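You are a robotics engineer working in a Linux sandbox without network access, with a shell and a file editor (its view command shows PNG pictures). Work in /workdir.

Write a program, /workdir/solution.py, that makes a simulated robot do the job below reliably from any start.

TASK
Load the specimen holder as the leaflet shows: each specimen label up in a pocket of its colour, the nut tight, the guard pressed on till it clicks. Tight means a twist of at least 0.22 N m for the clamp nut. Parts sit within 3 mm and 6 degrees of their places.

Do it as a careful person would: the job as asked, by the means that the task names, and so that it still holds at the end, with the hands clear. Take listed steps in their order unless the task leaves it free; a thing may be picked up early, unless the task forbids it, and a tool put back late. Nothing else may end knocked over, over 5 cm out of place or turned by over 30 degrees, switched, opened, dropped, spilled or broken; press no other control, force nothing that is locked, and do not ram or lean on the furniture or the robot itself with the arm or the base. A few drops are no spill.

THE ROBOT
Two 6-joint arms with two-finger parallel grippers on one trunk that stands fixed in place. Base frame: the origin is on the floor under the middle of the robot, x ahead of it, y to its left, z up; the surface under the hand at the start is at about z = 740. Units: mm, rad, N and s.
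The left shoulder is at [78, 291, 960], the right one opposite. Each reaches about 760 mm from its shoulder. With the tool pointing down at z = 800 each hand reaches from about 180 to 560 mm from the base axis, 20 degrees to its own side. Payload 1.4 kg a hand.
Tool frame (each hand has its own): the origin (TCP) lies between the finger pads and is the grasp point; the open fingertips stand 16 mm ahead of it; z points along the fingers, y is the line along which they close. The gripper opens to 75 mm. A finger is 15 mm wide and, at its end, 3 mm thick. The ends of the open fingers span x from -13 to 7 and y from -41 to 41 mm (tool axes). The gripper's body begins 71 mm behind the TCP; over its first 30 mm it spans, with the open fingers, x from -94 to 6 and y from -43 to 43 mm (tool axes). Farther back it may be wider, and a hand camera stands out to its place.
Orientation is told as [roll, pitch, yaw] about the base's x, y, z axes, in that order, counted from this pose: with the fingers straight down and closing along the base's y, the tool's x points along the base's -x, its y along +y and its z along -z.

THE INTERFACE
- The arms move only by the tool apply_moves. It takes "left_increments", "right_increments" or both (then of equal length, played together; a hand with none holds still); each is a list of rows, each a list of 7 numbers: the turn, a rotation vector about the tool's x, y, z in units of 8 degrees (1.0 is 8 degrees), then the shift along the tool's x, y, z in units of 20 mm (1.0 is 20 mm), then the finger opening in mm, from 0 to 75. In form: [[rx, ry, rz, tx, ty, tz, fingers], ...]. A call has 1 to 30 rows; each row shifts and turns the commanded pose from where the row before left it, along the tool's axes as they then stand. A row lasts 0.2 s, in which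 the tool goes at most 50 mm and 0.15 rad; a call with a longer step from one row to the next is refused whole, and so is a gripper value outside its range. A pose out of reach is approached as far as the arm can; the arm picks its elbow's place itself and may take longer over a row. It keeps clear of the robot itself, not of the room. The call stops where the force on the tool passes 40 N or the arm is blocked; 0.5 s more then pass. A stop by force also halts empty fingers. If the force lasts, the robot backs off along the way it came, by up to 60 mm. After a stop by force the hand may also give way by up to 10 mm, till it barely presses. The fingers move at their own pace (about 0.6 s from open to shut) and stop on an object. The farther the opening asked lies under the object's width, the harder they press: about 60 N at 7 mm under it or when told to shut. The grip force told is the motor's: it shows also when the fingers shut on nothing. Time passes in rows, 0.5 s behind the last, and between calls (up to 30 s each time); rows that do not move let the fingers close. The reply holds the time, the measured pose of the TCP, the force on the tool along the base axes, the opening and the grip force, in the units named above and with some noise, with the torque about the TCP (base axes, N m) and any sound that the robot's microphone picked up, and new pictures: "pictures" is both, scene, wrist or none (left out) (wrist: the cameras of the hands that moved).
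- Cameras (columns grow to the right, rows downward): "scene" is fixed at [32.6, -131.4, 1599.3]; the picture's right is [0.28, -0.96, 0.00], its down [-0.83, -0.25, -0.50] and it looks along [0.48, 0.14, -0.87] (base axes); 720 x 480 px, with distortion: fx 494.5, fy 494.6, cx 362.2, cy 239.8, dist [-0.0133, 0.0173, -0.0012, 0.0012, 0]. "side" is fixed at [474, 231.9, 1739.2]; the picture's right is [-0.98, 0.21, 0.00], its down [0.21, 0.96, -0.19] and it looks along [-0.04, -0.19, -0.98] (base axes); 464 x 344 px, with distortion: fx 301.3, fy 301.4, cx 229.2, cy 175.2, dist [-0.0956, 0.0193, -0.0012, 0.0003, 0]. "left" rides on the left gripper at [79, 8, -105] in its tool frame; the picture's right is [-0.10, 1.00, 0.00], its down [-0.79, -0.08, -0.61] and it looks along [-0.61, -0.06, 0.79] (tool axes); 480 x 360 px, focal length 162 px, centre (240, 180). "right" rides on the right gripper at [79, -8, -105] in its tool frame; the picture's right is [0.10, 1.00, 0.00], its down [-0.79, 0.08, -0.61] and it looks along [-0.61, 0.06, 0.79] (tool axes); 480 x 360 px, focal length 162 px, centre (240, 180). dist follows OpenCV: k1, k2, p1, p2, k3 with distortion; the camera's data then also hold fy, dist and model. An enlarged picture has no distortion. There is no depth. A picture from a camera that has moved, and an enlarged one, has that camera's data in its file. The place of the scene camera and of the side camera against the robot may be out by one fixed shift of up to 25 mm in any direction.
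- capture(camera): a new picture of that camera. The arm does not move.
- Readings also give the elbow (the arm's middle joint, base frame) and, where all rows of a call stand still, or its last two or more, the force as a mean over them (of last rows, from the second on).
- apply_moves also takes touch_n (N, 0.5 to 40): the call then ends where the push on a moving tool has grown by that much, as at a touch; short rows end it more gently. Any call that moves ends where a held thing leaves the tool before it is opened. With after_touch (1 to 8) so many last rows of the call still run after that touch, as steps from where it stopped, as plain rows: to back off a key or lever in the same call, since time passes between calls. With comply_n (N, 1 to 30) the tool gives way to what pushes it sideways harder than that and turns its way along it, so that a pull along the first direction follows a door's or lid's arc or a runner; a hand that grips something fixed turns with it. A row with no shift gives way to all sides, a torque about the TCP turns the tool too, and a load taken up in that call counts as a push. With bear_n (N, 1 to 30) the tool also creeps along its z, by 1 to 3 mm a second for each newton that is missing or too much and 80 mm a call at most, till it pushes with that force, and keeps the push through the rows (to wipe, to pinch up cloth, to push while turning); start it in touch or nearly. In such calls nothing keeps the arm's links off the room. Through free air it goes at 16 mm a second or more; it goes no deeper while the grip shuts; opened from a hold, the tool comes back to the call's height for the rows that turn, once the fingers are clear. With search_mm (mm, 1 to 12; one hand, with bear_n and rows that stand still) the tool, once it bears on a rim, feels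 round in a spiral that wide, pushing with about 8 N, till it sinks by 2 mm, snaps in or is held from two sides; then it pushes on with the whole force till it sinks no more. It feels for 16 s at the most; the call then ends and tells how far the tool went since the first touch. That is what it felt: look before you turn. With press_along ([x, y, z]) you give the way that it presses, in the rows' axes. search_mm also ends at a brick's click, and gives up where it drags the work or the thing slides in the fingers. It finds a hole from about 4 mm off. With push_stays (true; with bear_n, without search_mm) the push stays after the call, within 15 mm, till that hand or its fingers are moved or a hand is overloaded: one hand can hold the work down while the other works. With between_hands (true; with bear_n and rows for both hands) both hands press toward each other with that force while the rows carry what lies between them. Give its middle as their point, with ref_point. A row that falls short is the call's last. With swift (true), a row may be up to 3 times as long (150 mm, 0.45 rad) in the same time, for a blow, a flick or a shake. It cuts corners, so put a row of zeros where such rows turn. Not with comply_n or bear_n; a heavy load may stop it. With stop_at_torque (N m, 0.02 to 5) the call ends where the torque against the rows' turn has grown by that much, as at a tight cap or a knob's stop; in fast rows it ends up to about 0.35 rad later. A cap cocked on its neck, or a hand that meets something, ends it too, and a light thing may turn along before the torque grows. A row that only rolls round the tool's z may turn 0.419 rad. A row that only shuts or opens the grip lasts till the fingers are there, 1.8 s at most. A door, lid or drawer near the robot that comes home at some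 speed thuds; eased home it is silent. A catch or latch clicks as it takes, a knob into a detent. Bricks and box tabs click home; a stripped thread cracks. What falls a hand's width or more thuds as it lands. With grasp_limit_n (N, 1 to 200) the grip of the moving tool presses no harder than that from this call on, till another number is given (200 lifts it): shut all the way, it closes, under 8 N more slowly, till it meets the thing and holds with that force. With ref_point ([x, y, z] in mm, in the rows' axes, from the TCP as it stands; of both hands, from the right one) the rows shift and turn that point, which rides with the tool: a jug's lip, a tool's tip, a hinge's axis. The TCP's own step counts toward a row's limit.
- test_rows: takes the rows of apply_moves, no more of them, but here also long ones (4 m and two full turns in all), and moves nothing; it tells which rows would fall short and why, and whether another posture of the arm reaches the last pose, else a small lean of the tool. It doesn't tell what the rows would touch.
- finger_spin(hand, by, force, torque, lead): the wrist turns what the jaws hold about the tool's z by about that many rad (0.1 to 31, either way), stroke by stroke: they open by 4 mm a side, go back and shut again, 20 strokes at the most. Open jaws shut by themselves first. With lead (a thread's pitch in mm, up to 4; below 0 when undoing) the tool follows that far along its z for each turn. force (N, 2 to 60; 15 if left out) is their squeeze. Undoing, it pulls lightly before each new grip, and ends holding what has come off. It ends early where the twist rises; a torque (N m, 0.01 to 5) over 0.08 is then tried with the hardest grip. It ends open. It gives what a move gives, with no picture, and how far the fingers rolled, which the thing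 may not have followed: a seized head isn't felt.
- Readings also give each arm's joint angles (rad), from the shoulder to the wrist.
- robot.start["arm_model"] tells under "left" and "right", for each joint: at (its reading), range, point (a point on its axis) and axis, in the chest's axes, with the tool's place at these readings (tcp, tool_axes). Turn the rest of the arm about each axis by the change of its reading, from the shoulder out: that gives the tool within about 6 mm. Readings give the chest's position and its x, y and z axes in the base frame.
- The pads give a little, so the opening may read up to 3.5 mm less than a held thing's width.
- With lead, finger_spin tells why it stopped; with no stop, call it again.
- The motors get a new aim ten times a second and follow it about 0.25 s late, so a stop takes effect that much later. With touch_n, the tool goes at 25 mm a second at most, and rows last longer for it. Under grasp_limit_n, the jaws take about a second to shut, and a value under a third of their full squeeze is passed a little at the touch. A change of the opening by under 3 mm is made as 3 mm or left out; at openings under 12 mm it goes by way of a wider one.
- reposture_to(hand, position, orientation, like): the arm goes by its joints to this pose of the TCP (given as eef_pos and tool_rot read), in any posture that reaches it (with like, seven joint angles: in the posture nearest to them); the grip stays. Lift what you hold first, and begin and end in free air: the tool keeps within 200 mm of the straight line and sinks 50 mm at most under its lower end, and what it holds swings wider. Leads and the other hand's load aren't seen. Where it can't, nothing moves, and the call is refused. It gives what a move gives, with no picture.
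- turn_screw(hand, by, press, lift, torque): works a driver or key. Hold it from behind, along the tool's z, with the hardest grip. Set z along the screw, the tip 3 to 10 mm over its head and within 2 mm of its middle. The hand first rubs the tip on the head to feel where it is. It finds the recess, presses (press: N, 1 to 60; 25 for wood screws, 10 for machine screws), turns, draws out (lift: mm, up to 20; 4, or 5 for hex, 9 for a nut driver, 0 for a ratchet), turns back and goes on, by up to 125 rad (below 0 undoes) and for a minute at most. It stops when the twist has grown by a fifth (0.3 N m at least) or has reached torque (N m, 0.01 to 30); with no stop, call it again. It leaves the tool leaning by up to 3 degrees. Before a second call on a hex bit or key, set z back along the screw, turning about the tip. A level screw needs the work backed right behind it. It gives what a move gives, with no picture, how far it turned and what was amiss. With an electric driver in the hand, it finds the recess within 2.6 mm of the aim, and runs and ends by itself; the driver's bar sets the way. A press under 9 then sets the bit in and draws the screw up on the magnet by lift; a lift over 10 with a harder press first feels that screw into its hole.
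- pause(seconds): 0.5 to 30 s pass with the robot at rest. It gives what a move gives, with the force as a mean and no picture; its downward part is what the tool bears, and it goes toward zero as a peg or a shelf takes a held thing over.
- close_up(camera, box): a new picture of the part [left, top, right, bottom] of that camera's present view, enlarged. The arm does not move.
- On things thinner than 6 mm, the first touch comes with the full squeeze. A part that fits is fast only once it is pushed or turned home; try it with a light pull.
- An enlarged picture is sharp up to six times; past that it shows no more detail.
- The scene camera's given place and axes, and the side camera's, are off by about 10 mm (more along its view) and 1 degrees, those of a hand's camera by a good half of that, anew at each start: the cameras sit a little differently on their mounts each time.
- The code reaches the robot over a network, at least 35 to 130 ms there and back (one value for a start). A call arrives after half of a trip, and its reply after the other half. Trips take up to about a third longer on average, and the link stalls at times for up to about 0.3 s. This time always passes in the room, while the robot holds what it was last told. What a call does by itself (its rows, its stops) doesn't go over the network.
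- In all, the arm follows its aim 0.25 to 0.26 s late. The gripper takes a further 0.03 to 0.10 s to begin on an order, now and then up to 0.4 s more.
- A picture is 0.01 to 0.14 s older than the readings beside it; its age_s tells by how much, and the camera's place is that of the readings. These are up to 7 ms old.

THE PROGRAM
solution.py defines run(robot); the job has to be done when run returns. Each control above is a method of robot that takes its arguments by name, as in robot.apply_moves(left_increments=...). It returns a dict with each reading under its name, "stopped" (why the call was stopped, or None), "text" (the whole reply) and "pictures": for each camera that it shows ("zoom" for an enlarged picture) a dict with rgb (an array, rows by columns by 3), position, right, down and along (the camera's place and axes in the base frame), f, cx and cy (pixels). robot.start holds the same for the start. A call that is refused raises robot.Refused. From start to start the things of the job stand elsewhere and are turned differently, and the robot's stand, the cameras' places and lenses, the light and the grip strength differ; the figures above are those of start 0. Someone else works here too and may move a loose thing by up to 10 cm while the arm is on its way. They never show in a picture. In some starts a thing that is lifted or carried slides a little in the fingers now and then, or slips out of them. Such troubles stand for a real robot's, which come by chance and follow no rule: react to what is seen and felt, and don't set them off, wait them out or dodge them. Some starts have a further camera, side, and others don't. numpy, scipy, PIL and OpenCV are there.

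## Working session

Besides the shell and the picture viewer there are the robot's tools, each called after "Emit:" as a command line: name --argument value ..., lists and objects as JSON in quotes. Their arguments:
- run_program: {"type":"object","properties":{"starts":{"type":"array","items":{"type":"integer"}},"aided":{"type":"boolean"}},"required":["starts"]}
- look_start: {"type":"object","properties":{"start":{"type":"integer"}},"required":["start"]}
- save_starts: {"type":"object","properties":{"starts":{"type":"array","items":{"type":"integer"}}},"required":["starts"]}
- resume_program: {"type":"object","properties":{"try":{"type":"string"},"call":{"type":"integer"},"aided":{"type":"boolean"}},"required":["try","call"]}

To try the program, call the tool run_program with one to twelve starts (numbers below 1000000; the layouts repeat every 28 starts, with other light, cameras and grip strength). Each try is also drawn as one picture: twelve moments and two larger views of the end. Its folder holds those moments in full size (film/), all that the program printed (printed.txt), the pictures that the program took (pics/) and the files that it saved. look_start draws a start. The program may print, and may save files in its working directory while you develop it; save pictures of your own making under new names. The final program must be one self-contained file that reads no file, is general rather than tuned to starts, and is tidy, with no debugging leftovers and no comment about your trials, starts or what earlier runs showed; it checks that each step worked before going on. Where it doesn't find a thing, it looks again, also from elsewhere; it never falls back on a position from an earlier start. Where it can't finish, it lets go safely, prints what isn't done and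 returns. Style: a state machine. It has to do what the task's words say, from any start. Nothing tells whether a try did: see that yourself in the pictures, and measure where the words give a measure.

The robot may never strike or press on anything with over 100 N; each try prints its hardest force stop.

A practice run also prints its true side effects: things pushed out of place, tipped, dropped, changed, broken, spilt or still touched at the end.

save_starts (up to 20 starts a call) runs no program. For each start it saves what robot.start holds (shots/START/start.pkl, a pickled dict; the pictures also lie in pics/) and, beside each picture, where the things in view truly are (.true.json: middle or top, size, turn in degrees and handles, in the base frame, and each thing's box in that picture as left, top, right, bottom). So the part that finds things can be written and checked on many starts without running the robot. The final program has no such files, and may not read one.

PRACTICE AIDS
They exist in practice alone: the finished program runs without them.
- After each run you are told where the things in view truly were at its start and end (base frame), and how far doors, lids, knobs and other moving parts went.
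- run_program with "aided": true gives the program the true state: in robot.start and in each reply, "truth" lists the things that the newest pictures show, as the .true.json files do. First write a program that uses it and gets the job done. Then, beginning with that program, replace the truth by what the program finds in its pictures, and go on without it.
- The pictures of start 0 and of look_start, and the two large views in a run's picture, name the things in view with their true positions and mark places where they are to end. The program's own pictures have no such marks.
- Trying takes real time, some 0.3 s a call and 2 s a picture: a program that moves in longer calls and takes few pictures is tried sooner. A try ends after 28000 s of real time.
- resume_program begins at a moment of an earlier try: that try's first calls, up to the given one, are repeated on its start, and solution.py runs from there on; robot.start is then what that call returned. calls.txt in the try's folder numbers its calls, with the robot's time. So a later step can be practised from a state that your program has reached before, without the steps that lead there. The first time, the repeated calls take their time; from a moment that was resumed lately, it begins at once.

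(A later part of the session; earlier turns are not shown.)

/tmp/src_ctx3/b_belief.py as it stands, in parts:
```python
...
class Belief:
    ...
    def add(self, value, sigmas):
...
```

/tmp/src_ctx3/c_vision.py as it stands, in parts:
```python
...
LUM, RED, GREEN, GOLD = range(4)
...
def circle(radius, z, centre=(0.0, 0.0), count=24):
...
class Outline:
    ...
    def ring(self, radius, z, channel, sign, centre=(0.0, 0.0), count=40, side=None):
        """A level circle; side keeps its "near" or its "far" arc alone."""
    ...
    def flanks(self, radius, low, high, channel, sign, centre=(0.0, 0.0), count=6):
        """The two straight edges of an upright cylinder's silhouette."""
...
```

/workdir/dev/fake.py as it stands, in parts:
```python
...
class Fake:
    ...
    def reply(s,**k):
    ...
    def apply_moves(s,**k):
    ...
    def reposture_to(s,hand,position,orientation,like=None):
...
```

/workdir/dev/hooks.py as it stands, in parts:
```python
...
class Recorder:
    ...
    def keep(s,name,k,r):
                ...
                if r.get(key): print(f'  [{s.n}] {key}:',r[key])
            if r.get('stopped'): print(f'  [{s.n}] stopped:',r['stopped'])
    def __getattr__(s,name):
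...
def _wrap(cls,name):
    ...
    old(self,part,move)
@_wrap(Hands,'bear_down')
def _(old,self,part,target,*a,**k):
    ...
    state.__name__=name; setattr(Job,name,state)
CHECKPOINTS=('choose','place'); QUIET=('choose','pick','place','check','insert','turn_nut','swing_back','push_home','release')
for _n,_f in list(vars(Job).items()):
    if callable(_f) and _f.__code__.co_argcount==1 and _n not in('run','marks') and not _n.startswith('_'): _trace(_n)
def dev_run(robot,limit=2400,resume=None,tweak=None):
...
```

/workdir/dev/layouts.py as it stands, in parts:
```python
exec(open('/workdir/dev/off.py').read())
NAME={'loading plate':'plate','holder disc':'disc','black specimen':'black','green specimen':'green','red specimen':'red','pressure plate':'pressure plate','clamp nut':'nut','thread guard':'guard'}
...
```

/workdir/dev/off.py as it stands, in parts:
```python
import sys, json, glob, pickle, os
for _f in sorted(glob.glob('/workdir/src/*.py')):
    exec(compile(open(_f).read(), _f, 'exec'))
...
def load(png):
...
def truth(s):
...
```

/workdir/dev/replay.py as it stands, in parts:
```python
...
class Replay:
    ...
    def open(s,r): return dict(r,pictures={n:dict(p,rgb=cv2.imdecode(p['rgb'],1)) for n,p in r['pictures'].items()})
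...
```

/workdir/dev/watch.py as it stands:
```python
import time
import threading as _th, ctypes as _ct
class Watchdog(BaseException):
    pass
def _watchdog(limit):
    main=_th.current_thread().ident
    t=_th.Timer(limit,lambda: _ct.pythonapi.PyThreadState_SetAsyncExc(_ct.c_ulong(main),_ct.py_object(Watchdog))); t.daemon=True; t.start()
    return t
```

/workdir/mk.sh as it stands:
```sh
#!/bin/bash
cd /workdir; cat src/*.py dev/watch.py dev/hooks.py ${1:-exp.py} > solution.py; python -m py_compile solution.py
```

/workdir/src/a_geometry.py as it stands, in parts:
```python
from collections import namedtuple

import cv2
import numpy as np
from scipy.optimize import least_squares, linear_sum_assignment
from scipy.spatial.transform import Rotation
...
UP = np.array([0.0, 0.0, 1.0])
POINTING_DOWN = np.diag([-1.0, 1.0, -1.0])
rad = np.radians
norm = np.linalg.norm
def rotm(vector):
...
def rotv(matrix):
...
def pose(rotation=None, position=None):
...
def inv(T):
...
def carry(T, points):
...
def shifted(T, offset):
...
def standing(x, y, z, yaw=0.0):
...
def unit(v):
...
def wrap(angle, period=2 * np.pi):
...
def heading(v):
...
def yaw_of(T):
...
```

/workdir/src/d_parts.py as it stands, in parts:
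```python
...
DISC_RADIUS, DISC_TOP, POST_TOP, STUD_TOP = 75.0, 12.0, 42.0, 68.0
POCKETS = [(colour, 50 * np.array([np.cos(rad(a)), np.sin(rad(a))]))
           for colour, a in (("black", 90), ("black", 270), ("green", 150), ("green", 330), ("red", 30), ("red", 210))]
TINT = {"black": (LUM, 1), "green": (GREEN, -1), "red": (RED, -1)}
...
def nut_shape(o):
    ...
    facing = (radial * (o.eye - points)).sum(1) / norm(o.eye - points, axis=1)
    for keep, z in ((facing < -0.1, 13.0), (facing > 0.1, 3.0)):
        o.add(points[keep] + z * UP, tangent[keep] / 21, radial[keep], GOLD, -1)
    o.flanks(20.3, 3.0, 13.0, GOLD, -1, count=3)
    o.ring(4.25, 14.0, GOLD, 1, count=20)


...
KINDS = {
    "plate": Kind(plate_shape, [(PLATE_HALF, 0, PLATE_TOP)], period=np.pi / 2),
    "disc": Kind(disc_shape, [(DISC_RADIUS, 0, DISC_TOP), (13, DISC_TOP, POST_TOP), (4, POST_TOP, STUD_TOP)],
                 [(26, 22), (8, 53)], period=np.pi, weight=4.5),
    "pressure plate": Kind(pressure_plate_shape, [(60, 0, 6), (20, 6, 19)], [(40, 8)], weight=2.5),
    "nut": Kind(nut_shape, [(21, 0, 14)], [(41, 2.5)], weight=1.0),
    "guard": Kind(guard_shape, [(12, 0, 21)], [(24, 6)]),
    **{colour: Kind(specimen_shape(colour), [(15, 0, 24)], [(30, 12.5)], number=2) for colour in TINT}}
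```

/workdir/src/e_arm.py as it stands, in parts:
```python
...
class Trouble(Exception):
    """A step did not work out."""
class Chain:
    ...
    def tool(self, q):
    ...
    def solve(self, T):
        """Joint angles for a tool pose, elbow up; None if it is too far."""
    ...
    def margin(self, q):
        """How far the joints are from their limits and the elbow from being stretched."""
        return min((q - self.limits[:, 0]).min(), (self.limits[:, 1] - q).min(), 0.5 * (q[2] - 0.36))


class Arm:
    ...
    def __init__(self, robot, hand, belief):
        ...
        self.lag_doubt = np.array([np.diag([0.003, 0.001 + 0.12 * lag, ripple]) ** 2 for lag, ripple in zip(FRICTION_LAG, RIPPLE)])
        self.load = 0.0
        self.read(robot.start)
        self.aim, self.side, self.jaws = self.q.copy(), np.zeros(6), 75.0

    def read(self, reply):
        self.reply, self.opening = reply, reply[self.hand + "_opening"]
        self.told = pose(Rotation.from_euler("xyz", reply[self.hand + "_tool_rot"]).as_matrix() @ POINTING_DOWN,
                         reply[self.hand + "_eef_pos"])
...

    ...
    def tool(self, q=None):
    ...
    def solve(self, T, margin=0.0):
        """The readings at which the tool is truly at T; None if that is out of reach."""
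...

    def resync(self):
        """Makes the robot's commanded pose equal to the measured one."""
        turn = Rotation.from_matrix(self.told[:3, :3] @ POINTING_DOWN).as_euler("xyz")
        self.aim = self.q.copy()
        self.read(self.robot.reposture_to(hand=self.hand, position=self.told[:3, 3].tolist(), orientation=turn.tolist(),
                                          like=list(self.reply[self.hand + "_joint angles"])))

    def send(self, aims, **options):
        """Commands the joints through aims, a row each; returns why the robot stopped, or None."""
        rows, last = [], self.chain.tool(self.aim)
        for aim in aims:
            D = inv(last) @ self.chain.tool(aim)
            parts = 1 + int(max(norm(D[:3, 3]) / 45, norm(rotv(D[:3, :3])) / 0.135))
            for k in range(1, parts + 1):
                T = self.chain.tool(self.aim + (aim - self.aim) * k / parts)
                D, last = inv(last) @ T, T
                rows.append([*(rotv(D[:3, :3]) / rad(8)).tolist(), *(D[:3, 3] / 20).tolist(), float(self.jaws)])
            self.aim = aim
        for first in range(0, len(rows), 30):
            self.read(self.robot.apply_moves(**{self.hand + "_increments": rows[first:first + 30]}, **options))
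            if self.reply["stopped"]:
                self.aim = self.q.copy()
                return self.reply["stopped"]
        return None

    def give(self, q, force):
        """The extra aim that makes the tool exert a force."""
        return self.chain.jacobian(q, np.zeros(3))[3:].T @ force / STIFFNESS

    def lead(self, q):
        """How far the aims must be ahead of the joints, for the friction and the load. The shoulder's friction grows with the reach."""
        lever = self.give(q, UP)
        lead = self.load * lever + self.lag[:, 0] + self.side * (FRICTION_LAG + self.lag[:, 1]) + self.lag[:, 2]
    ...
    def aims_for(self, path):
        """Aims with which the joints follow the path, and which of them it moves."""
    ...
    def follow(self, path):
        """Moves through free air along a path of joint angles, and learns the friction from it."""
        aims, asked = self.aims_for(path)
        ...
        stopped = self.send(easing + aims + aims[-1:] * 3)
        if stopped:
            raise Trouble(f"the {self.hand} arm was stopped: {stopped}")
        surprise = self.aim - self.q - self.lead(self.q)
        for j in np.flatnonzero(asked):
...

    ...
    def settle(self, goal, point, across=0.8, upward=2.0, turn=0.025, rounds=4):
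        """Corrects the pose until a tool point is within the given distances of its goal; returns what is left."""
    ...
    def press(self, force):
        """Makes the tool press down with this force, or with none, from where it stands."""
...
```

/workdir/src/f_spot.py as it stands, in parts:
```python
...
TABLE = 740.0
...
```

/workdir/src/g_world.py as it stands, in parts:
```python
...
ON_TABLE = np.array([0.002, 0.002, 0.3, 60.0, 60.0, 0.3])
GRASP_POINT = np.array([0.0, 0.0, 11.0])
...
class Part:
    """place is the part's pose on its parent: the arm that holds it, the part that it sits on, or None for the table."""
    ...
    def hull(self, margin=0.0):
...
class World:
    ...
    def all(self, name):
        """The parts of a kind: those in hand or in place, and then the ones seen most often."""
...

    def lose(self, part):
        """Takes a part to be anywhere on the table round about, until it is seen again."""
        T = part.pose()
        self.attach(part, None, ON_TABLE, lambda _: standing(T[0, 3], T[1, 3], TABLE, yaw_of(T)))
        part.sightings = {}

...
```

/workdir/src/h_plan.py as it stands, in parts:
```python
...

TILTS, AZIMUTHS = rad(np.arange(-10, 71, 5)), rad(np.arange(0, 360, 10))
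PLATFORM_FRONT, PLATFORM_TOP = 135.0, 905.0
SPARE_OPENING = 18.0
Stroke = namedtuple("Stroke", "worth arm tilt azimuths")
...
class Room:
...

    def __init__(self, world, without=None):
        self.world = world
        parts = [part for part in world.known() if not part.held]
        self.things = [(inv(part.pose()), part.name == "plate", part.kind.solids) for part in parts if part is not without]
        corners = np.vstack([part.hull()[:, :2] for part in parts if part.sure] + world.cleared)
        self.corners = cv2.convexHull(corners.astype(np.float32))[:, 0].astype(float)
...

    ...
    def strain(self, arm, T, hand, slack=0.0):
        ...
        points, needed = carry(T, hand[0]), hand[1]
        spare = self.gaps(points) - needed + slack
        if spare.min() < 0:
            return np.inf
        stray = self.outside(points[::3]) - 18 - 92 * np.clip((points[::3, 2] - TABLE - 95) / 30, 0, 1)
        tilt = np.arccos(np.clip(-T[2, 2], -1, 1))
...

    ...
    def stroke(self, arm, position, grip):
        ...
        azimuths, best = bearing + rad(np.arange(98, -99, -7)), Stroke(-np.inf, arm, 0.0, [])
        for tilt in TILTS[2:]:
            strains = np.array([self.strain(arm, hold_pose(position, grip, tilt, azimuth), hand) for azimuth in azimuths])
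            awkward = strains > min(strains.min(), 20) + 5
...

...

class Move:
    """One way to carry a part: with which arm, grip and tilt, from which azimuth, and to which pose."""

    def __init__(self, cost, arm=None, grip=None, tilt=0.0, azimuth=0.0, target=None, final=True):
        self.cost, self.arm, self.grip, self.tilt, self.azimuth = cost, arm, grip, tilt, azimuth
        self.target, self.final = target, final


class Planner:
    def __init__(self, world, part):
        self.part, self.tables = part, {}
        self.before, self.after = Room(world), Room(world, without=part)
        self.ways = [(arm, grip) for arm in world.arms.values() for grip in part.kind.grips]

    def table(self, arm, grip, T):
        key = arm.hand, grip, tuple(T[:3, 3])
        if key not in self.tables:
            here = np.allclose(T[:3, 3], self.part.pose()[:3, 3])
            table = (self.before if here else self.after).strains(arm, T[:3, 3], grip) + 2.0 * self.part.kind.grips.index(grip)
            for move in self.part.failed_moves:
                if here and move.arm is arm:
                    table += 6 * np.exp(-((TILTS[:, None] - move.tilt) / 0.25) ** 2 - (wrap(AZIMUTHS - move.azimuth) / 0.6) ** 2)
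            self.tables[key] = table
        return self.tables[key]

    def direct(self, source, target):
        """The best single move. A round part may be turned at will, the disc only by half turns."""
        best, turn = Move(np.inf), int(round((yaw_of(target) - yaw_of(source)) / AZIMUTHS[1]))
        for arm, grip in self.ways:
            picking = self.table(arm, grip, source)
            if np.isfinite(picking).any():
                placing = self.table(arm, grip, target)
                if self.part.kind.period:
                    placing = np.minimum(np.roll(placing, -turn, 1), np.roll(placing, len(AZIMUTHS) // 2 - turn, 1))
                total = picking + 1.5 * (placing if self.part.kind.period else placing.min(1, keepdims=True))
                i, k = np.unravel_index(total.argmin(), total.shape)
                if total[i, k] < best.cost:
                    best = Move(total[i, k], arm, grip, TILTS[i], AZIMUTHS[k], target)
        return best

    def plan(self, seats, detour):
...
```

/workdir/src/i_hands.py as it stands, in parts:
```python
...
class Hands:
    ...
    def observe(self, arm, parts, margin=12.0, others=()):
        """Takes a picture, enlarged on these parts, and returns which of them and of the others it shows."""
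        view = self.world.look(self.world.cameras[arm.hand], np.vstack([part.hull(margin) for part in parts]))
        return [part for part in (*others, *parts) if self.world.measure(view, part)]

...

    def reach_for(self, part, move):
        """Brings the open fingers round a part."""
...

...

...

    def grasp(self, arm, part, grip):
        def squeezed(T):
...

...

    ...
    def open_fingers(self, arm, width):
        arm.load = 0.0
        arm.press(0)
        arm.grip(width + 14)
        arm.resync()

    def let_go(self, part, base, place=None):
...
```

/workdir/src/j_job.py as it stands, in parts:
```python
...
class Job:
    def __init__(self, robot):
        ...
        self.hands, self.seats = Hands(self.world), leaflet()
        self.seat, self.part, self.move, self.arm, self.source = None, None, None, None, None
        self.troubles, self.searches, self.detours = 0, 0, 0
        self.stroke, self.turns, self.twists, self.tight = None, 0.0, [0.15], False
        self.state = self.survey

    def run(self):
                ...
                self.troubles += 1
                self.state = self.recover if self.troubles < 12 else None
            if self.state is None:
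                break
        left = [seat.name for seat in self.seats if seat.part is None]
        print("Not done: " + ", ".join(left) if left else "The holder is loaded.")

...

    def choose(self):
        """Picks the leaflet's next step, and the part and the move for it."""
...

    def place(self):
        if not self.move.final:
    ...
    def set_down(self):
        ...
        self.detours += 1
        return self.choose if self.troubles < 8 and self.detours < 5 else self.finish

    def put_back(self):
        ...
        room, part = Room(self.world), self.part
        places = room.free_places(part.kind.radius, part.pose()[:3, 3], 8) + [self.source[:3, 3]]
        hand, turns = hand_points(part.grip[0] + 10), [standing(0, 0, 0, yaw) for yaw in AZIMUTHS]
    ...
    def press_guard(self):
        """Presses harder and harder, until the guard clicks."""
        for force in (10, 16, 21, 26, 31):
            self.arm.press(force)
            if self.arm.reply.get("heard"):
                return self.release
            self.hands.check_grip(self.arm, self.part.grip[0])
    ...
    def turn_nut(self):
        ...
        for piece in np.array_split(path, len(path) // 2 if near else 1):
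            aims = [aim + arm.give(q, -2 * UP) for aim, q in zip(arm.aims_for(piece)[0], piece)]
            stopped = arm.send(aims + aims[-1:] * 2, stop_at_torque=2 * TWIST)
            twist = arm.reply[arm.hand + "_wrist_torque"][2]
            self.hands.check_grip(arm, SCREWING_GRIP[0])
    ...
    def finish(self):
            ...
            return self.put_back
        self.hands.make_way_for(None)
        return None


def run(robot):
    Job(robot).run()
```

View /tmp/m1.png

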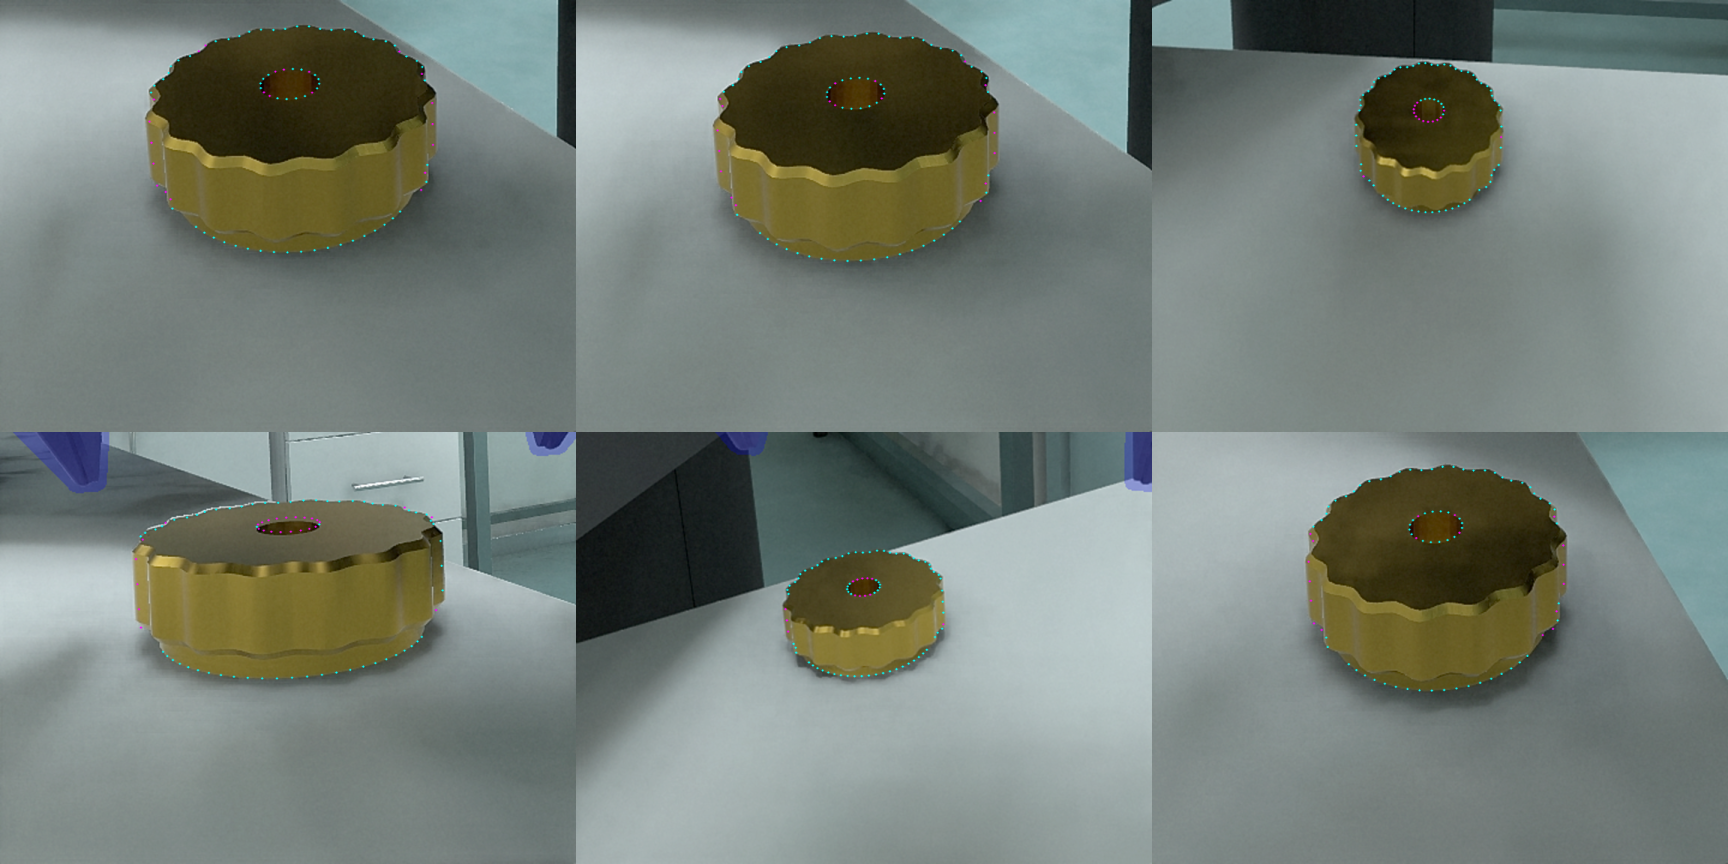

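```bash
cd /workdir && grep -h "stopped:" runs/0{19,20,21,22,23,24}*/log.txt | sed 's/.*stopped: //; s/row [0-9]*/row N/' | sort | uniq -c | sort -rn | cut -c1-220; cp -r src /workdir/dev/src_v24 && python - <<'E'
def sub(f,a,b):
    s=open(f).read(); assert s.count(a)==1,(f,a,s.count(a)); open(f,'w').write(s.replace(a,b))
f='src/d_parts.py'
sub(f,'''    for keep, z in ((facing < -0.1, 13.0), (facing > 0.1, 3.0)):
        o.add(points[keep] + z * UP, tangent[keep] / 21, radial[keep], GOLD, -1)
    o.flanks(20.3, 3.0, 13.0, GOLD, -1, count=3)
    o.ring(4.25, 14.0, GOLD, 1, count=20)''','''    collar = (radial @ o.eye - 18.0) * 3.5 > 2.0 * o.eye[2]
    for keep, z in ((facing < -0.1, 13.0), ((facing > 0.1) & ~collar, 3.5)):
        o.add(points[keep] + z * UP, tangent[keep] / 21, radial[keep], GOLD, -1)
    o.add(18.0 * radial[collar], across[collar], radial[collar], GOLD, -1)
    o.flanks(20.3, 3.5, 13.0, GOLD, -1, count=3)
    o.ring(4.25, 14.0, GOLD, 0, count=20)''')
sub(f,'[(24, 6)]','[(24, 6), (24, 12)]')
f='src/e_arm.py'
sub(f,'0.5 * (q[2] - 0.36)','0.5 * (q[2] - 0.46)')
sub(f,'''        self.load = 0.0
        self.read''','''        self.load, self.sounds = 0.0, []
        self.read''')
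sub(f,'''        self.told = pose(Rotation''','''        self.sounds += [reply["heard"]] if reply.get("heard") else []
        self.told = pose(Rotation''')
s=open(f).read(); a=s.index('    def resync(self):'); b=s.index('    def give(self')
s=s[:a]+'''    def resync(self):
        """Gives the robot a known commanded pose, one that just holds the arm where it is."""
        self.side = np.zeros(6)
        self.aim = self.q + self.lead(self.q)
        T = self.chain.tool(self.aim)
        turn = Rotation.from_matrix(T[:3, :3] @ POINTING_DOWN).as_euler("xyz")
        try:
            self.read(self.robot.reposture_to(hand=self.hand, position=T[:3, 3].tolist(), orientation=turn.tolist(),
                                              like=list(self.reply[self.hand + "_joint angles"])))
        except self.robot.Refused:
            self.aim = self.q.copy()

    def send(self, aims, **options):
        """Commands the joints through aims, a row each; returns why the robot ended the move early, or None."""
        rows, last = [], self.chain.tool(self.aim)
        for aim in aims:
            D = inv(last) @ self.chain.tool(aim)
            parts = 1 + int(max(norm(D[:3, 3]) / 42, norm(rotv(D[:3, :3])) / 0.13, np.abs(aim - self.aim).max() / 0.25))
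            for k in range(1, parts + 1):
                T = self.chain.tool(self.aim + (aim - self.aim) * k / parts)
                D, last = inv(last) @ T, T
                rows.append([*(rotv(D[:3, :3]) / rad(8)).tolist(), *(D[:3, 3] / 20).tolist(), float(self.jaws)])
            self.aim = aim
        for first in range(0, len(rows), 30):
            self.read(self.robot.apply_moves(**{self.hand + "_increments": rows[first:first + 30]}, **options))
            reason = self.reply["stopped"] or ("a row fell short" if "out of reach" in self.reply["text"] else None)
            if reason:
                self.resync()
                return reason
        return None

'''+s[b:]
open(f,'w').write(s)
sub(f,'''        """Moves through free air along a path of joint angles, and learns the friction from it."""''','''        """Moves through free air along a path of joint angles. A loaded arm that trails far may be told blocked at its goal."""''')
sub(f,'''        if stopped:
            raise Trouble(f"the {self.hand} arm was stopped: {stopped}")
        surprise''','''        if stopped and not (self.load and "blocked" in stopped and norm((self.tool() - self.tool(path[-1]))[:3, 3]) < 25):
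            raise Trouble(f"the {self.hand} arm was stopped: {stopped}")
        if not stopped and not self.stretched():
            self.learn_friction(asked)

    def push_along(self, path, force, **options):
        """Follows a path while pressing down; returns why the robot stopped, or None."""
        aims = [aim + self.give(q, -force * UP) for aim, q in zip(self.aims_for(path)[0], path)]
        return self.send(aims + aims[-1:] * 2, **options)

    def stretched(self):
        """Whether the elbow is so nearly straight that the arm follows badly and is slow to come to rest."""
        return min(self.q[2], self.aim[2]) < 0.64

    def learn_friction(self, asked):
        surprise''')
f='src/h_plan.py'
sub(f,'''TILTS, AZIMUTHS = rad(np.arange(-10, 71, 5)), rad(np.arange(0, 360, 10))
PLATFORM_FRONT, PLATFORM_TOP = 135.0, 905.0
''','''TILTS, AZIMUTHS = rad(np.r_[-35:45:5, 45:71:2.5]), rad(np.arange(0, 360, 10))
PLATFORM_FRONT, PLATFORM_BOTTOM, PLATFORM_TOP = 135.0, 850.0, 905.0
PLATFORM_GAP = 41.0     # the robot lets the gripper come no nearer to its platform
LOADED_HOLDER = [(DISC_RADIUS, 0, 50), (21, 50, 76), (12, 76, 97)]
''')
sub(f,'''    def __init__(self, world, without=None):
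        self.world = world
        parts = [part for part in world.known() if not part.held]
        self.things = [(inv(part.pose()), part.name == "plate", part.kind.solids) for part in parts if part is not without]
''','''    def __init__(self, world, without=None, loaded=False):
        parts = [part for part in world.known() if not part.held]
        self.things = [(inv(part.pose()), part.name == "plate", part.kind.solids) for part in parts if part is not without]
        self.things += [(inv(world.one("plate").pose()), False, LOADED_HOLDER)] if loaded else []
''')
sub(f,'''        spare = self.gaps(points) - needed + slack
        if spare.min() < 0:
            return np.inf
''','''        x, _, z = points[hand[0][:, 0] < 20].T
        gaps = self.gaps(points) + slack
        spare = gaps - needed
        if (gaps < 0.2 * needed).any() or np.hypot(x - PLATFORM_FRONT, z - z.clip(PLATFORM_BOTTOM, PLATFORM_TOP)).min() < PLATFORM_GAP:
            return np.inf
''')
sub(f,'''        for tilt in TILTS[2:]:
''','''        for tilt in rad(np.arange(0, 51, 5)):
''')
s=open(f).read(); a=s.index('class Move:')
s=s[:a]+'''class Move:
    """One way to carry a part: with which arm, grip and tilt, from which azimuth, and from which pose to which."""

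    def __init__(self, cost, arm=None, grip=None, tilt=0.0, azimuth=0.0, source=None, target=None, final=True):
        self.cost, self.arm, self.grip, self.tilt, self.azimuth = cost, arm, grip, tilt, azimuth
        self.source, self.target, self.final = source, target, final


class Planner:
    """Plans the moves of one part; with loaded, it counts the finished holder among the obstacles to come."""

    def __init__(self, world, part, loaded=False):
        self.part, self.source, self.arms, self.tables = part, part.pose(), list(world.arms.values()), {}
        self.before, self.after = Room(world), Room(world, without=part, loaded=loaded)
        self.ways = [(arm, grip) for arm in self.arms for grip in part.kind.grips]

    def table(self, arm, grip, T):
        key = arm.hand, grip, tuple(T[:3, 3])
        if key not in self.tables:
            table = (self.before if T is self.source else self.after).strains(arm, T[:3, 3], grip)
            for move in self.part.failed_moves:
                if move.arm is arm and norm((move.source - T)[:3, 3]) < 12:
                    table += 6 * np.exp(-((TILTS[:, None] - move.tilt) / 0.25) ** 2 - (wrap(AZIMUTHS - move.azimuth) / 0.6) ** 2)
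            self.tables[key] = table + 2.0 * self.part.kind.grips.index(grip)
        return self.tables[key]

    def picking(self, T):
        return min(self.table(arm, grip, T).min() for arm, grip in self.ways)

    def hemmed_in(self):
        """Whether the part will be much harder to take than it is now."""
        return min(self.after.strains(arm, self.source[:3, 3], grip).min() for arm, grip in self.ways) > self.picking(self.source) + 6

    def direct(self, source, target, final=True):
        """The best single move. A round part may be turned at will, the disc only by half turns."""
        best, turn = Move(np.inf), int(round((yaw_of(target) - yaw_of(source)) / AZIMUTHS[1]))
        poor_view = (np.maximum(TILTS[:, None] - rad(35), 0) / rad(5)) ** 2
        for arm, grip in self.ways:
            picking = self.table(arm, grip, source)
            if np.isfinite(picking).any():
                placing = self.table(arm, grip, target)
                if self.part.kind.period:
                    placing = np.minimum(np.roll(placing, -turn, 1), np.roll(placing, len(AZIMUTHS) // 2 - turn, 1))
                else:
                    placing = placing.min(1, keepdims=True)
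                total = picking + (1.5 * placing + poor_view if final else 0.6 * placing)
                i, k = np.unravel_index(total.argmin(), total.shape)
                if total[i, k] < best.cost:
                    best = Move(total[i, k], arm, grip, TILTS[i], AZIMUTHS[k], source, target, final)
        return best

    def relay(self, onward, best):
        """The best move to a free place, counting the cost of going on from there, if it beats the given one."""
        middle = np.array([400.0, 0.0, 0.0])
        radius, yaws = self.part.kind.radius, AZIMUTHS[:18] if self.part.kind.period else [0.0]
        for near, count in ((middle, 4), (self.source[:3, 3] * 0.7 + middle * 0.3, 3)):
            for stop in [standing(*place, yaw_of(self.source) + yaw) for place in self.after.free_places(radius, near, count) for yaw in yaws]:
                first = self.direct(self.source, stop, final=False)
                if first.cost < best.cost:
                    first.cost += onward(stop)
                    best = min(best, first, key=lambda move: move.cost)
        return best

    def plan(self, seats, detour):
        """The best move to one of the seats or, if that saves more than the cost of a detour, to a free place."""
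        best = min((self.direct(self.source, seat) for seat in seats), key=lambda move: move.cost)
        if best.cost < self.picking(self.source) + detour + 1:
            return best
        return self.relay(lambda stop: detour + min(self.direct(stop, seat).cost for seat in seats), best)

    def drag(self):
        """The arm, and its poses in the disc's frame, with which closed fingers best draw the disc nearer by a pocket."""
        centre, hand, best = self.source[:3, 3], hand_points(0.0), (0.0, None, [])
        arm = min(self.arms, key=lambda arm: norm((arm.chain.points[0] - centre)[:2]))
        inward, rim = unit((arm.chain.points[0] - centre) * [1, 1, 0]), centre + circle(DISC_RADIUS, 5.5)
        pocket = max((carry(self.source, [*place, 0]) for _, place in POCKETS), key=lambda place: place @ inward)
        for angle, roll in product(rad([0, -20, 20, -40, 40]), rad([0, -25, 25, -50, 50])):
            way, poses, worst = rotm(angle * UP) @ inward, [], 0.0
            for length in np.arange(0, 101, 10.0):
                tip = pocket + 8 * inward + length * way
                choices = [hold_pose(tip, (0, 8), tilt, heading(tip - arm.chain.points[0])) @ standing(0, 0, 0, roll) for tilt in TILTS[-16:]]
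                strains = [self.after.strain(arm, T, hand) for T in choices]
                if not np.isfinite(strains).any() or length and self.after.gaps(rim + length * way).min() < 5:
                    break
                poses.append(inv(self.source) @ choices[np.argmin(strains)])
                worst = max(worst, min(strains))
                best = max(best, (length * np.cos(angle) / (5 + worst), arm, list(poses)), key=lambda drag: drag[0])
        return best[1:]


'''
open(f,'w').write(s)
sub('src/a_geometry.py','from collections import namedtuple\n','from collections import namedtuple\nfrom itertools import product\n')
sub('src/a_geometry.py','least_squares, ','')
sub('dev/off.py','import sys, json, glob, pickle, os\n','import sys, json, glob, pickle, os, time\nfrom scipy.optimize import least_squares\n')

f='src/i_hands.py'
sub(f,'''        view = self.world.look(self.world.cameras[arm.hand], np.vstack''','''        if arm.stretched():
            arm.read(self.world.robot.pause(seconds=1.0))
        view = self.world.look(self.world.cameras[arm.hand], np.vstack''')
s=open(f).read(); a=s.index('    def reach_for('); b=s.index('    def grasp(')
s=s[:a]+'''    def approach(self, arm, part, place, over):
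        """Brings the tool down to a pose by a part, given as a function; it aims from so many mm over that pose."""
        def goal(lift):
            return shifted(place(), lift * UP)

        self.make_way_for(arm)
        for go, lift, margin in ((self.travel, over + 40, 35.0), (self.step, over, 12.0)):
            go(arm, goal(lift))
            if not self.observe(arm, [part], margin):
                self.world.lose(part)
                raise Trouble(f"the {part.name} is not where it was")
        arm.settle(within_reach(arm, goal(over), 0.02), GRASP_POINT, across=3.0, upward=6.0, turn=0.05)
        self.step(arm, goal(0), 6.0)
        if arm.settle(within_reach(arm, goal(0), 0.02), GRASP_POINT, across=1.5, upward=2.0, turn=0.035)[2] < -6:
            raise Trouble(f"the hand cannot get down to the {part.name}")

    def reach_for(self, part, move):
        """Brings the open fingers round a part."""
        width, tips = move.grip
        move.arm.jaws = width + SPARE_OPENING
        self.approach(move.arm, part, lambda: hold_pose(part.pose()[:3, 3], move.grip, move.tilt, move.azimuth),
                      min(high for _, _, high in part.kind.solids if high > tips) - tips + 8)

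    def drag(self, arm, part, poses):
        """Sets the nearly closed fingers into a pocket and draws the disc through these poses."""
        arm.jaws = 1.0
        self.approach(arm, part, lambda: part.pose() @ poses[0], 14.0)
        poses = [arm.tool()] + [within_reach(arm, part.pose() @ T, 0.0) for T in poses[1:]]
        arm.push_along([q for A, B in zip(poses, poses[1:]) for q in line(arm, A, B, 5.0)], 3.0)
        self.world.lose(part, (arm.tool() - poses[0])[:3, 3])
        arm.press(0)
        self.lift(arm, 30.0)

'''+s[b:]
open(f,'w').write(s)
f='src/g_world.py'
sub(f,'''    def lose(self, part):
        """Takes a part to be anywhere on the table round about, until it is seen again."""
        T = part.pose()
''','''    def lose(self, part, shift=0.0):
        """Takes a part to be anywhere on the table round about, until it is seen again."""
        T = shifted(part.pose(), shift)
''')
f='src/j_job.py'
sub(f,'''        self.seat, self.part, self.move, self.arm, self.source = None, None, None, None, None
        self.troubles, self.searches, self.detours = 0, 0, 0
''','''        self.seat, self.part, self.move, self.arm = None, None, None, None
        self.troubles, self.searches, self.detours, self.tidied = 0, 0, 0, False
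''')
sub(f,'''                self.state = self.recover if self.troubles < 12 else None
''','''                self.state = self.recover if self.troubles < 12 else self.abandon if self.troubles < 14 else None
''')
sub(f,'''        left = [seat.name for seat in self.seats if seat.part is None]
''','''        left = [seat.name for seat in self.seats if seat.part is None] + ([] if self.tight else ["tightening the nut"])
''')
s=open(f).read(); a=s.index('    def choose('); b=s.index('    def place(')
s=s[:a]+'''    def open_seats(self):
        """The empty seats of the leaflet's next step."""
        seats = [seat for seat in self.seats if seat.part is None]
        return [seat for seat in seats if seat.name == seats[0].name]

    def choose(self):
        """Picks the leaflet's next step, and the part for it."""
        seats = self.open_seats()
        if not seats:
            return self.finish
        if self.part and self.part.held:
            return self.place if self.troubles % 3 and self.world.one("plate") else self.put_back
        if seats[0].name == "guard" and not self.tight:
            return self.reach_nut
        parts = [part for part in self.world.all(seats[0].name) if part not in [seat.part for seat in self.seats]]
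        if not parts or not self.world.one("plate"):
            print("Cannot find:", ", ".join(self.world.missing()))
            return self.finish
        self.part = parts[0]
        return self.plan if self.tidied else self.tidy

    def tidy(self):
        """Fetches a part from behind the plate, if the holder would later bar the way to it."""
        for part in self.world.known() if self.detours + self.troubles < 4 else ():
            planner = Planner(self.world, part, loaded=True)
            if part.name not in ("plate", "disc") and planner.hemmed_in():
                self.part, self.move = part, planner.relay(planner.picking, Move(np.inf))
                if self.move.arm:
                    return self.pick
        self.tidied, self.detours, self.troubles = True, 0, 0
        return self.choose

    def plan(self):
        seats, planner = self.open_seats(), Planner(self.world, self.part)
        if self.part.name == "disc" and planner.picking(planner.source) > 14 and self.detours < 3:
            arm, poses = planner.drag()
            if arm:
                self.arm, self.move = arm, poses
                return self.drag
        self.move = planner.plan([self.target(seat) for seat in seats], 6 + 4 * self.detours)
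        if self.move.arm is None:
            print(f"The {self.part.name} is out of reach.")
            return self.finish
        self.seat = min(seats, key=lambda seat: norm((self.target(seat) - self.move.target)[:3, 3]))
        return self.pick

    def drag(self):
        self.hands.drag(self.arm, self.part, self.move)
        self.detours += 1
        return self.search

    def pick(self):
        self.arm = self.move.arm
        self.part.failed_moves.append(self.move)
        self.hands.reach_for(self.part, self.move)
        self.hands.grasp(self.arm, self.part, self.move.grip)
        self.part.failed_moves.pop()
        return self.place

'''+s[b:]
open(f,'w').write(s)
sub(f,"+ [self.source[:3, 3]]","+ [self.move.source[:3, 3]]")
sub(f,"self.detours < 5 else","self.detours < 7 else")
sub(f,'''        for force in (10, 16, 21, 26, 31):
            self.arm.press(force)
            if self.arm.reply.get("heard"):
''','''        self.arm.sounds.clear()
        for force in (10, 16, 21, 26, 31):
            self.arm.press(force)
            if self.arm.sounds:
''')
sub(f,'''            aims = [aim + arm.give(q, -2 * UP) for aim, q in zip(arm.aims_for(piece)[0], piece)]
            stopped = arm.send(aims + aims[-1:] * 2, stop_at_torque=2 * TWIST)
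''','''            stopped = arm.push_along(piece, 2.0, stop_at_torque=2 * TWIST)
            if stopped and "torque" not in stopped:
                raise Trouble(f"the {arm.hand} arm was stopped: {stopped}")
''')
sub(f,'''            arm.press(0)
            if not part and arm.jaws == 0:''','''            arm.resync()
            if not part and arm.jaws == 0:''')
sub(f,'''        self.hands.make_way_for(None)
        return None
''','''        self.hands.make_way_for(None)
        return None

    def abandon(self):
        """The last resort: lowers what the hand holds until it rests on something, and lets go."""
        arm = self.arm
        if arm and self.hands.held_by(arm):
            arm.resync()
            down = within_reach(arm, shifted(arm.tool(), (TABLE - self.part.pose()[2, 3]) * UP), 0.0)
            arm.push_along(line(arm, arm.tool(), down, 4.0), 0.0, touch_n=8.0)
            self.hands.let_go(self.part, None)
            self.hands.withdraw(arm, self.part)
        return None
''')
E
cat > dev/plan_eval.py <<'E'
exec(open('/workdir/dev/off.py').read())
from multiprocessing import Pool
NAME={'loading plate':'plate','holder disc':'disc','black specimen':'black','green specimen':'green','red specimen':'red','pressure plate':'pressure plate','clamp nut':'nut','thread guard':'guard'}
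class R: pass
def one(s):
    r=R(); r.start=pickle.load(open(f'/workdir/shots/{s}/start.pkl','rb')); w=World(r); t0=time.process_time()
    for t in truth(s):
        if t['name'] in NAME:
            w.parts.append(Part(NAME[t['name']],w.belief.add(standing(*t['centre'][:2],TABLE,rad(t['yaw']-90)),ON_TABLE))); w.parts[-1].sightings={1:1,2:1}; w.parts[-1].pin_votes[0]=1
    plate=w.one('plate').pose(); D=plate@standing(0,0,16); out=[]; free=list(POCKETS)
    far=lambda p:min(norm((p.pose()[:3,3]-a.chain.points[0])[:2]) for a in w.arms.values())
    say=lambda name,m:out.append(f"{name[:3]}{'' if m.final else '>'}{m.arm.hand[0].upper()}{np.degrees(m.tilt):.0f}{'s' if m.grip!=KINDS[name].grips[0] else ''}/{m.cost:.0f}")
    for p in w.known():
        P=Planner(w,p,True)
        if p.name not in ('plate','disc') and P.hemmed_in():
            m=P.relay(P.picking,Move(np.inf)); out.append('EARLY')
            if m.arm: say(p.name,m); w.cleared.append(p.hull()[:,:2]); p.place.value=m.target
    for name in ['disc','black','green','red','pressure plate','nut','guard']:
        for p in w.all(name):
            for n in range(4):
                seats=[D] if name=='disc' else [D@standing(*c,2) for k,c in free if k==name] if name in TINT else [D@standing(0,0,{'pressure plate':26,'nut':52,'guard':59}[name])]
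                P=Planner(w,p); w.cleared.append(p.hull()[:,:2])
                if name=='disc' and n==0: out.append(f'[{far(p):.0f} {P.picking(P.source):.0f}]')
                if name=='disc' and P.picking(P.source)>14:
                    a,ps=P.drag()
                    if a:
                        ps=[P.source@T for T in ps]; d=(carry(ps[-1],[0,0,16])-carry(ps[0],[0,0,16]))*[1,1,0]; p.place.value=shifted(P.source,d)
                        out.append(f'DRAG{norm(d):.0f}@{np.degrees(np.arccos(-ps[0][2,2])):.0f}-{np.degrees(np.arccos(-ps[-1][2,2])):.0f}r{np.degrees(a.solve(ps[0])[5]):.0f}c{max(P.after.strain(a,T,hand_points(0)) for T in ps):.0f}[{far(p):.0f}]'); continue
                m=P.plan(seats,6+4*n)
                if not np.isfinite(m.cost): out.append(f'{name[:3]}:NONE({far(p):.0f})'); p.place.value=seats[0]; break
                if m.cost>7 or n or name=='disc': say(name,m)
                p.place.value=m.target
                if m.final: free=[(k,c) for k,c in free if norm((D@standing(*c,2)-m.target)[:3,3])>1]; break
    return f'{s} '+' '.join(out)+f' ({time.process_time()-t0:.0f}s)'
if __name__=='__main__':
    cv2.setNumThreads(1)
    for l in Pool(2).map(one,[int(a) for a in sys.argv[1:]] or range(20),1): print(l)
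E
OMP_NUM_THREADS=1 timeout 550 python dev/plan_eval.py
```

```text
     32 stopped in row N (left hand): the arm was blocked; the commanded pose is now the measured one
      5 stopped in row N (left hand): the held thing left the tool; the commanded pose is now the measured one
      3 stopped in row N (left hand): it sank and bears again, or is held from two sides; the commanded pose is now the measured one
      1 stopped (left hand): the force on the tool passed its limit at 40 N (the readings are from after the stop); the commanded pose is now the measured one
0 [699 6] dis>L53/23 disL40/8 blaR35/8 greR35/7 greR30/8 (47s)
1 [607 2] disL35/4 (27s)
2 [513 1] disL20/2 bla>R30/11 blaL15/2 redL35/9 (40s)
3 [751 27] DRAG81@53-35r48c6[670] disL53/32 bla>R-10/9 blaR20/2 blaR35/11 greL40/8 redR35/11 pre>L20/11 preR30/3 (67s)
4 [523 1] disL25/5 blaL35/8 blaR35/8 greL35/11 redR45/18 (52s)
5 [566 1] disL30/5 greR35/9 greR35/10 guaR30/11 (42s)
6 [682 6] disR48/17 redR35/8 (37s)
7 [695 6] dis>L53/21 disL40/7 blaR35/8 blaL40/9 (38s)
8 [760 inf] DRAG101@52-30r-48c7[659] dis>L45/19 disR25/4 blaR35/8 greR40/9 redR30/8 redR35/15 preL40/8 nutL40/8 (53s)
9 [700 7] dis>L53/26 disL40/10 guaR30/9 (48s)
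10 [721 9] dis>L60s/34 disL45/15 redR30/8 pre>L20/9 preR20/2 gua>R-10/10 guaR30/3 (57s)
11 [676 4] disL48/18 redR35/8 preL40/8 gua>R-10/10 guaR30/3 (57s)
12 [635 3] disL35/7 guaR30/8 (33s)
13 [673 4] disL45/14 blaR35/12 redR35/8 (37s)
14 [708 8] disL55/30 blaR35/8 greR30/9 redR35/8 gua>L-5/11 guaR30/3 (60s)
15 [446 0] disL15/1 gre>R-10/8 greL15/1 redR30/8 (38s)
16 [730 10] dis>L63s/42 disL48/19 blaL45/19 greR35/7 redR35/9 redR40/14 preL45/13 guaR30/8 (64s)
17 [698 6] dis>L53/22 disL40/8 redR35/10 nutL40/8 gua:NONE(710) (44s)
18 EARLY gua>L50/11 [467 0] disL25/3 greR40/11 redR40/12 (55s)
19 [455 0] disL10/1 (35s)
```

```bash
cd /workdir && cat > /tmp/p1.py <<'E'
exec(open('/workdir/dev/plan_eval.py').read().split('def one')[0])
def world(s):
    r=R(); r.start=pickle.load(open(f'/workdir/shots/{s}/start.pkl','rb')); w=World(r)
    for t in truth(s):
        if t['name'] in NAME:
            w.parts.append(Part(NAME[t['name']],w.belief.add(standing(*t['centre'][:2],TABLE,rad(t['yaw']-90)),ON_TABLE))); w.parts[-1].sightings={1:1,2:1}; w.parts[-1].pin_votes[0]=1
    return w
if __name__=='__main__':
  for s in (0,6,7,9,10,11,13,14,16,17):
    w=world(s); p=w.one('disc'); P=Planner(w,p); D=w.one('plate').pose()@standing(0,0,16)
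    pl=P.after.free_places(75,np.array([400.,0,0]),5)
    print(s,'plate L %.0f R %.0f'%tuple(norm((D[:3,3]-a.chain.points[0])[:2]) for a in P.arms),'cost',[round(P.table(a,(26,22),D).min(),1) for a in P.arms],[(p[:2].tolist(),*[round(P.table(a,(26,22),standing(*p)).min(),1) for a in P.arms]) for p in pl])
E
python /tmp/p1.py | sed 's/np.float64//g'
```

```text
0 plate L 627 R 566 cost [(2.5), (1.1)] [([655.0, 115.0], (2.3), (inf)), ([700.0, 70.0], (4.9), (inf)), ([715.0, 130.0], (4.4), (inf))]
6 plate L 625 R 484 cost [(2.4), (0.3)] [([640.0, -5.0], (3.4), (3.4)), ([685.0, -50.0], (11.7), (5.0))]
7 plate L 579 R 513 cost [(1.3), (0.5)] [([655.0, 70.0], (2.8), (17.7)), ([715.0, 85.0], (5.3), (inf))]
9 plate L 588 R 525 cost [(1.6), (0.6)] [([670.0, 55.0], (3.6), (inf)), ([700.0, 115.0], (4.2), (inf)), ([700.0, 175.0], (3.3), (inf))]
10 plate L 671 R 532 cost [(4.1), (0.7)] [([655.0, 40.0], (3.2), (5.6)), ([700.0, -5.0], (7.6), (inf)), ([715.0, 55.0], (6.3), (inf))]
11 plate L 639 R 560 cost [(2.9), (1.0)] [([655.0, 115.0], (2.3), (inf)), ([685.0, 55.0], (4.2), (inf)), ([715.0, 130.0], (4.4), (inf))]
13 plate L 582 R 566 cost [(1.4), (1.1)] [([430.0, -200.0], (2.3), (0.0)), ([655.0, 145.0], (2.1), (inf)), ([715.0, 160.0], (4.0), (inf))]
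14 plate L 586 R 560 cost [(1.5), (1.0)] [([700.0, 100.0], (4.2), (inf))]
16 plate L 661 R 605 cost [(3.7), (1.9)] [([715.0, 100.0], (4.8), (inf))]
17 plate L 594 R 584 cost [(1.7), (1.4)] [([685.0, 145.0], (3.1), (inf)), ([745.0, 160.0], (6.2), (inf))]
```

```bash
cd /workdir && python - <<'E'
def sub(f,a,b):
    s=open(f).read(); assert s.count(a)==1,(f,a,s.count(a)); open(f,'w').write(s.replace(a,b))
f='dev/hooks.py'
sub(f,"not in('run','marks')","not in('run','marks','open_seats')")
sub(f,"QUIET=('choose',","QUIET=('choose','plan',")
sub(f,"            if r.get('stopped'): print(f'  [{s.n}] stopped:',r['stopped'])","            if r.get('stopped'): print(f'  [{s.n}] stopped:',r['stopped'][:90])\n            for l in r.get('text','').split('\\n'):\n                if 'out of reach' in l: print(f'  [{s.n}] short:',l[-110:])")
sub(f,"@_wrap(Hands,'bear_down')","""@_wrap(Hands,'drag')
def _(old,self,arm,part,poses):
    print(f"PICK drag {part.pose()[:2,3]} {arm.hand} {len(poses)} poses tilt {np.degrees(np.arccos(-poses[0][2,2])):.0f}"); old(self,arm,part,poses)
@_wrap(Hands,'bear_down')""")
E
cat > exp.py <<'E'
def run(robot):
    def tweak(job): del job.seats[1:]
    dev_run(robot,tweak=tweak)
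E
./mk.sh
```

```text
(no output)
```

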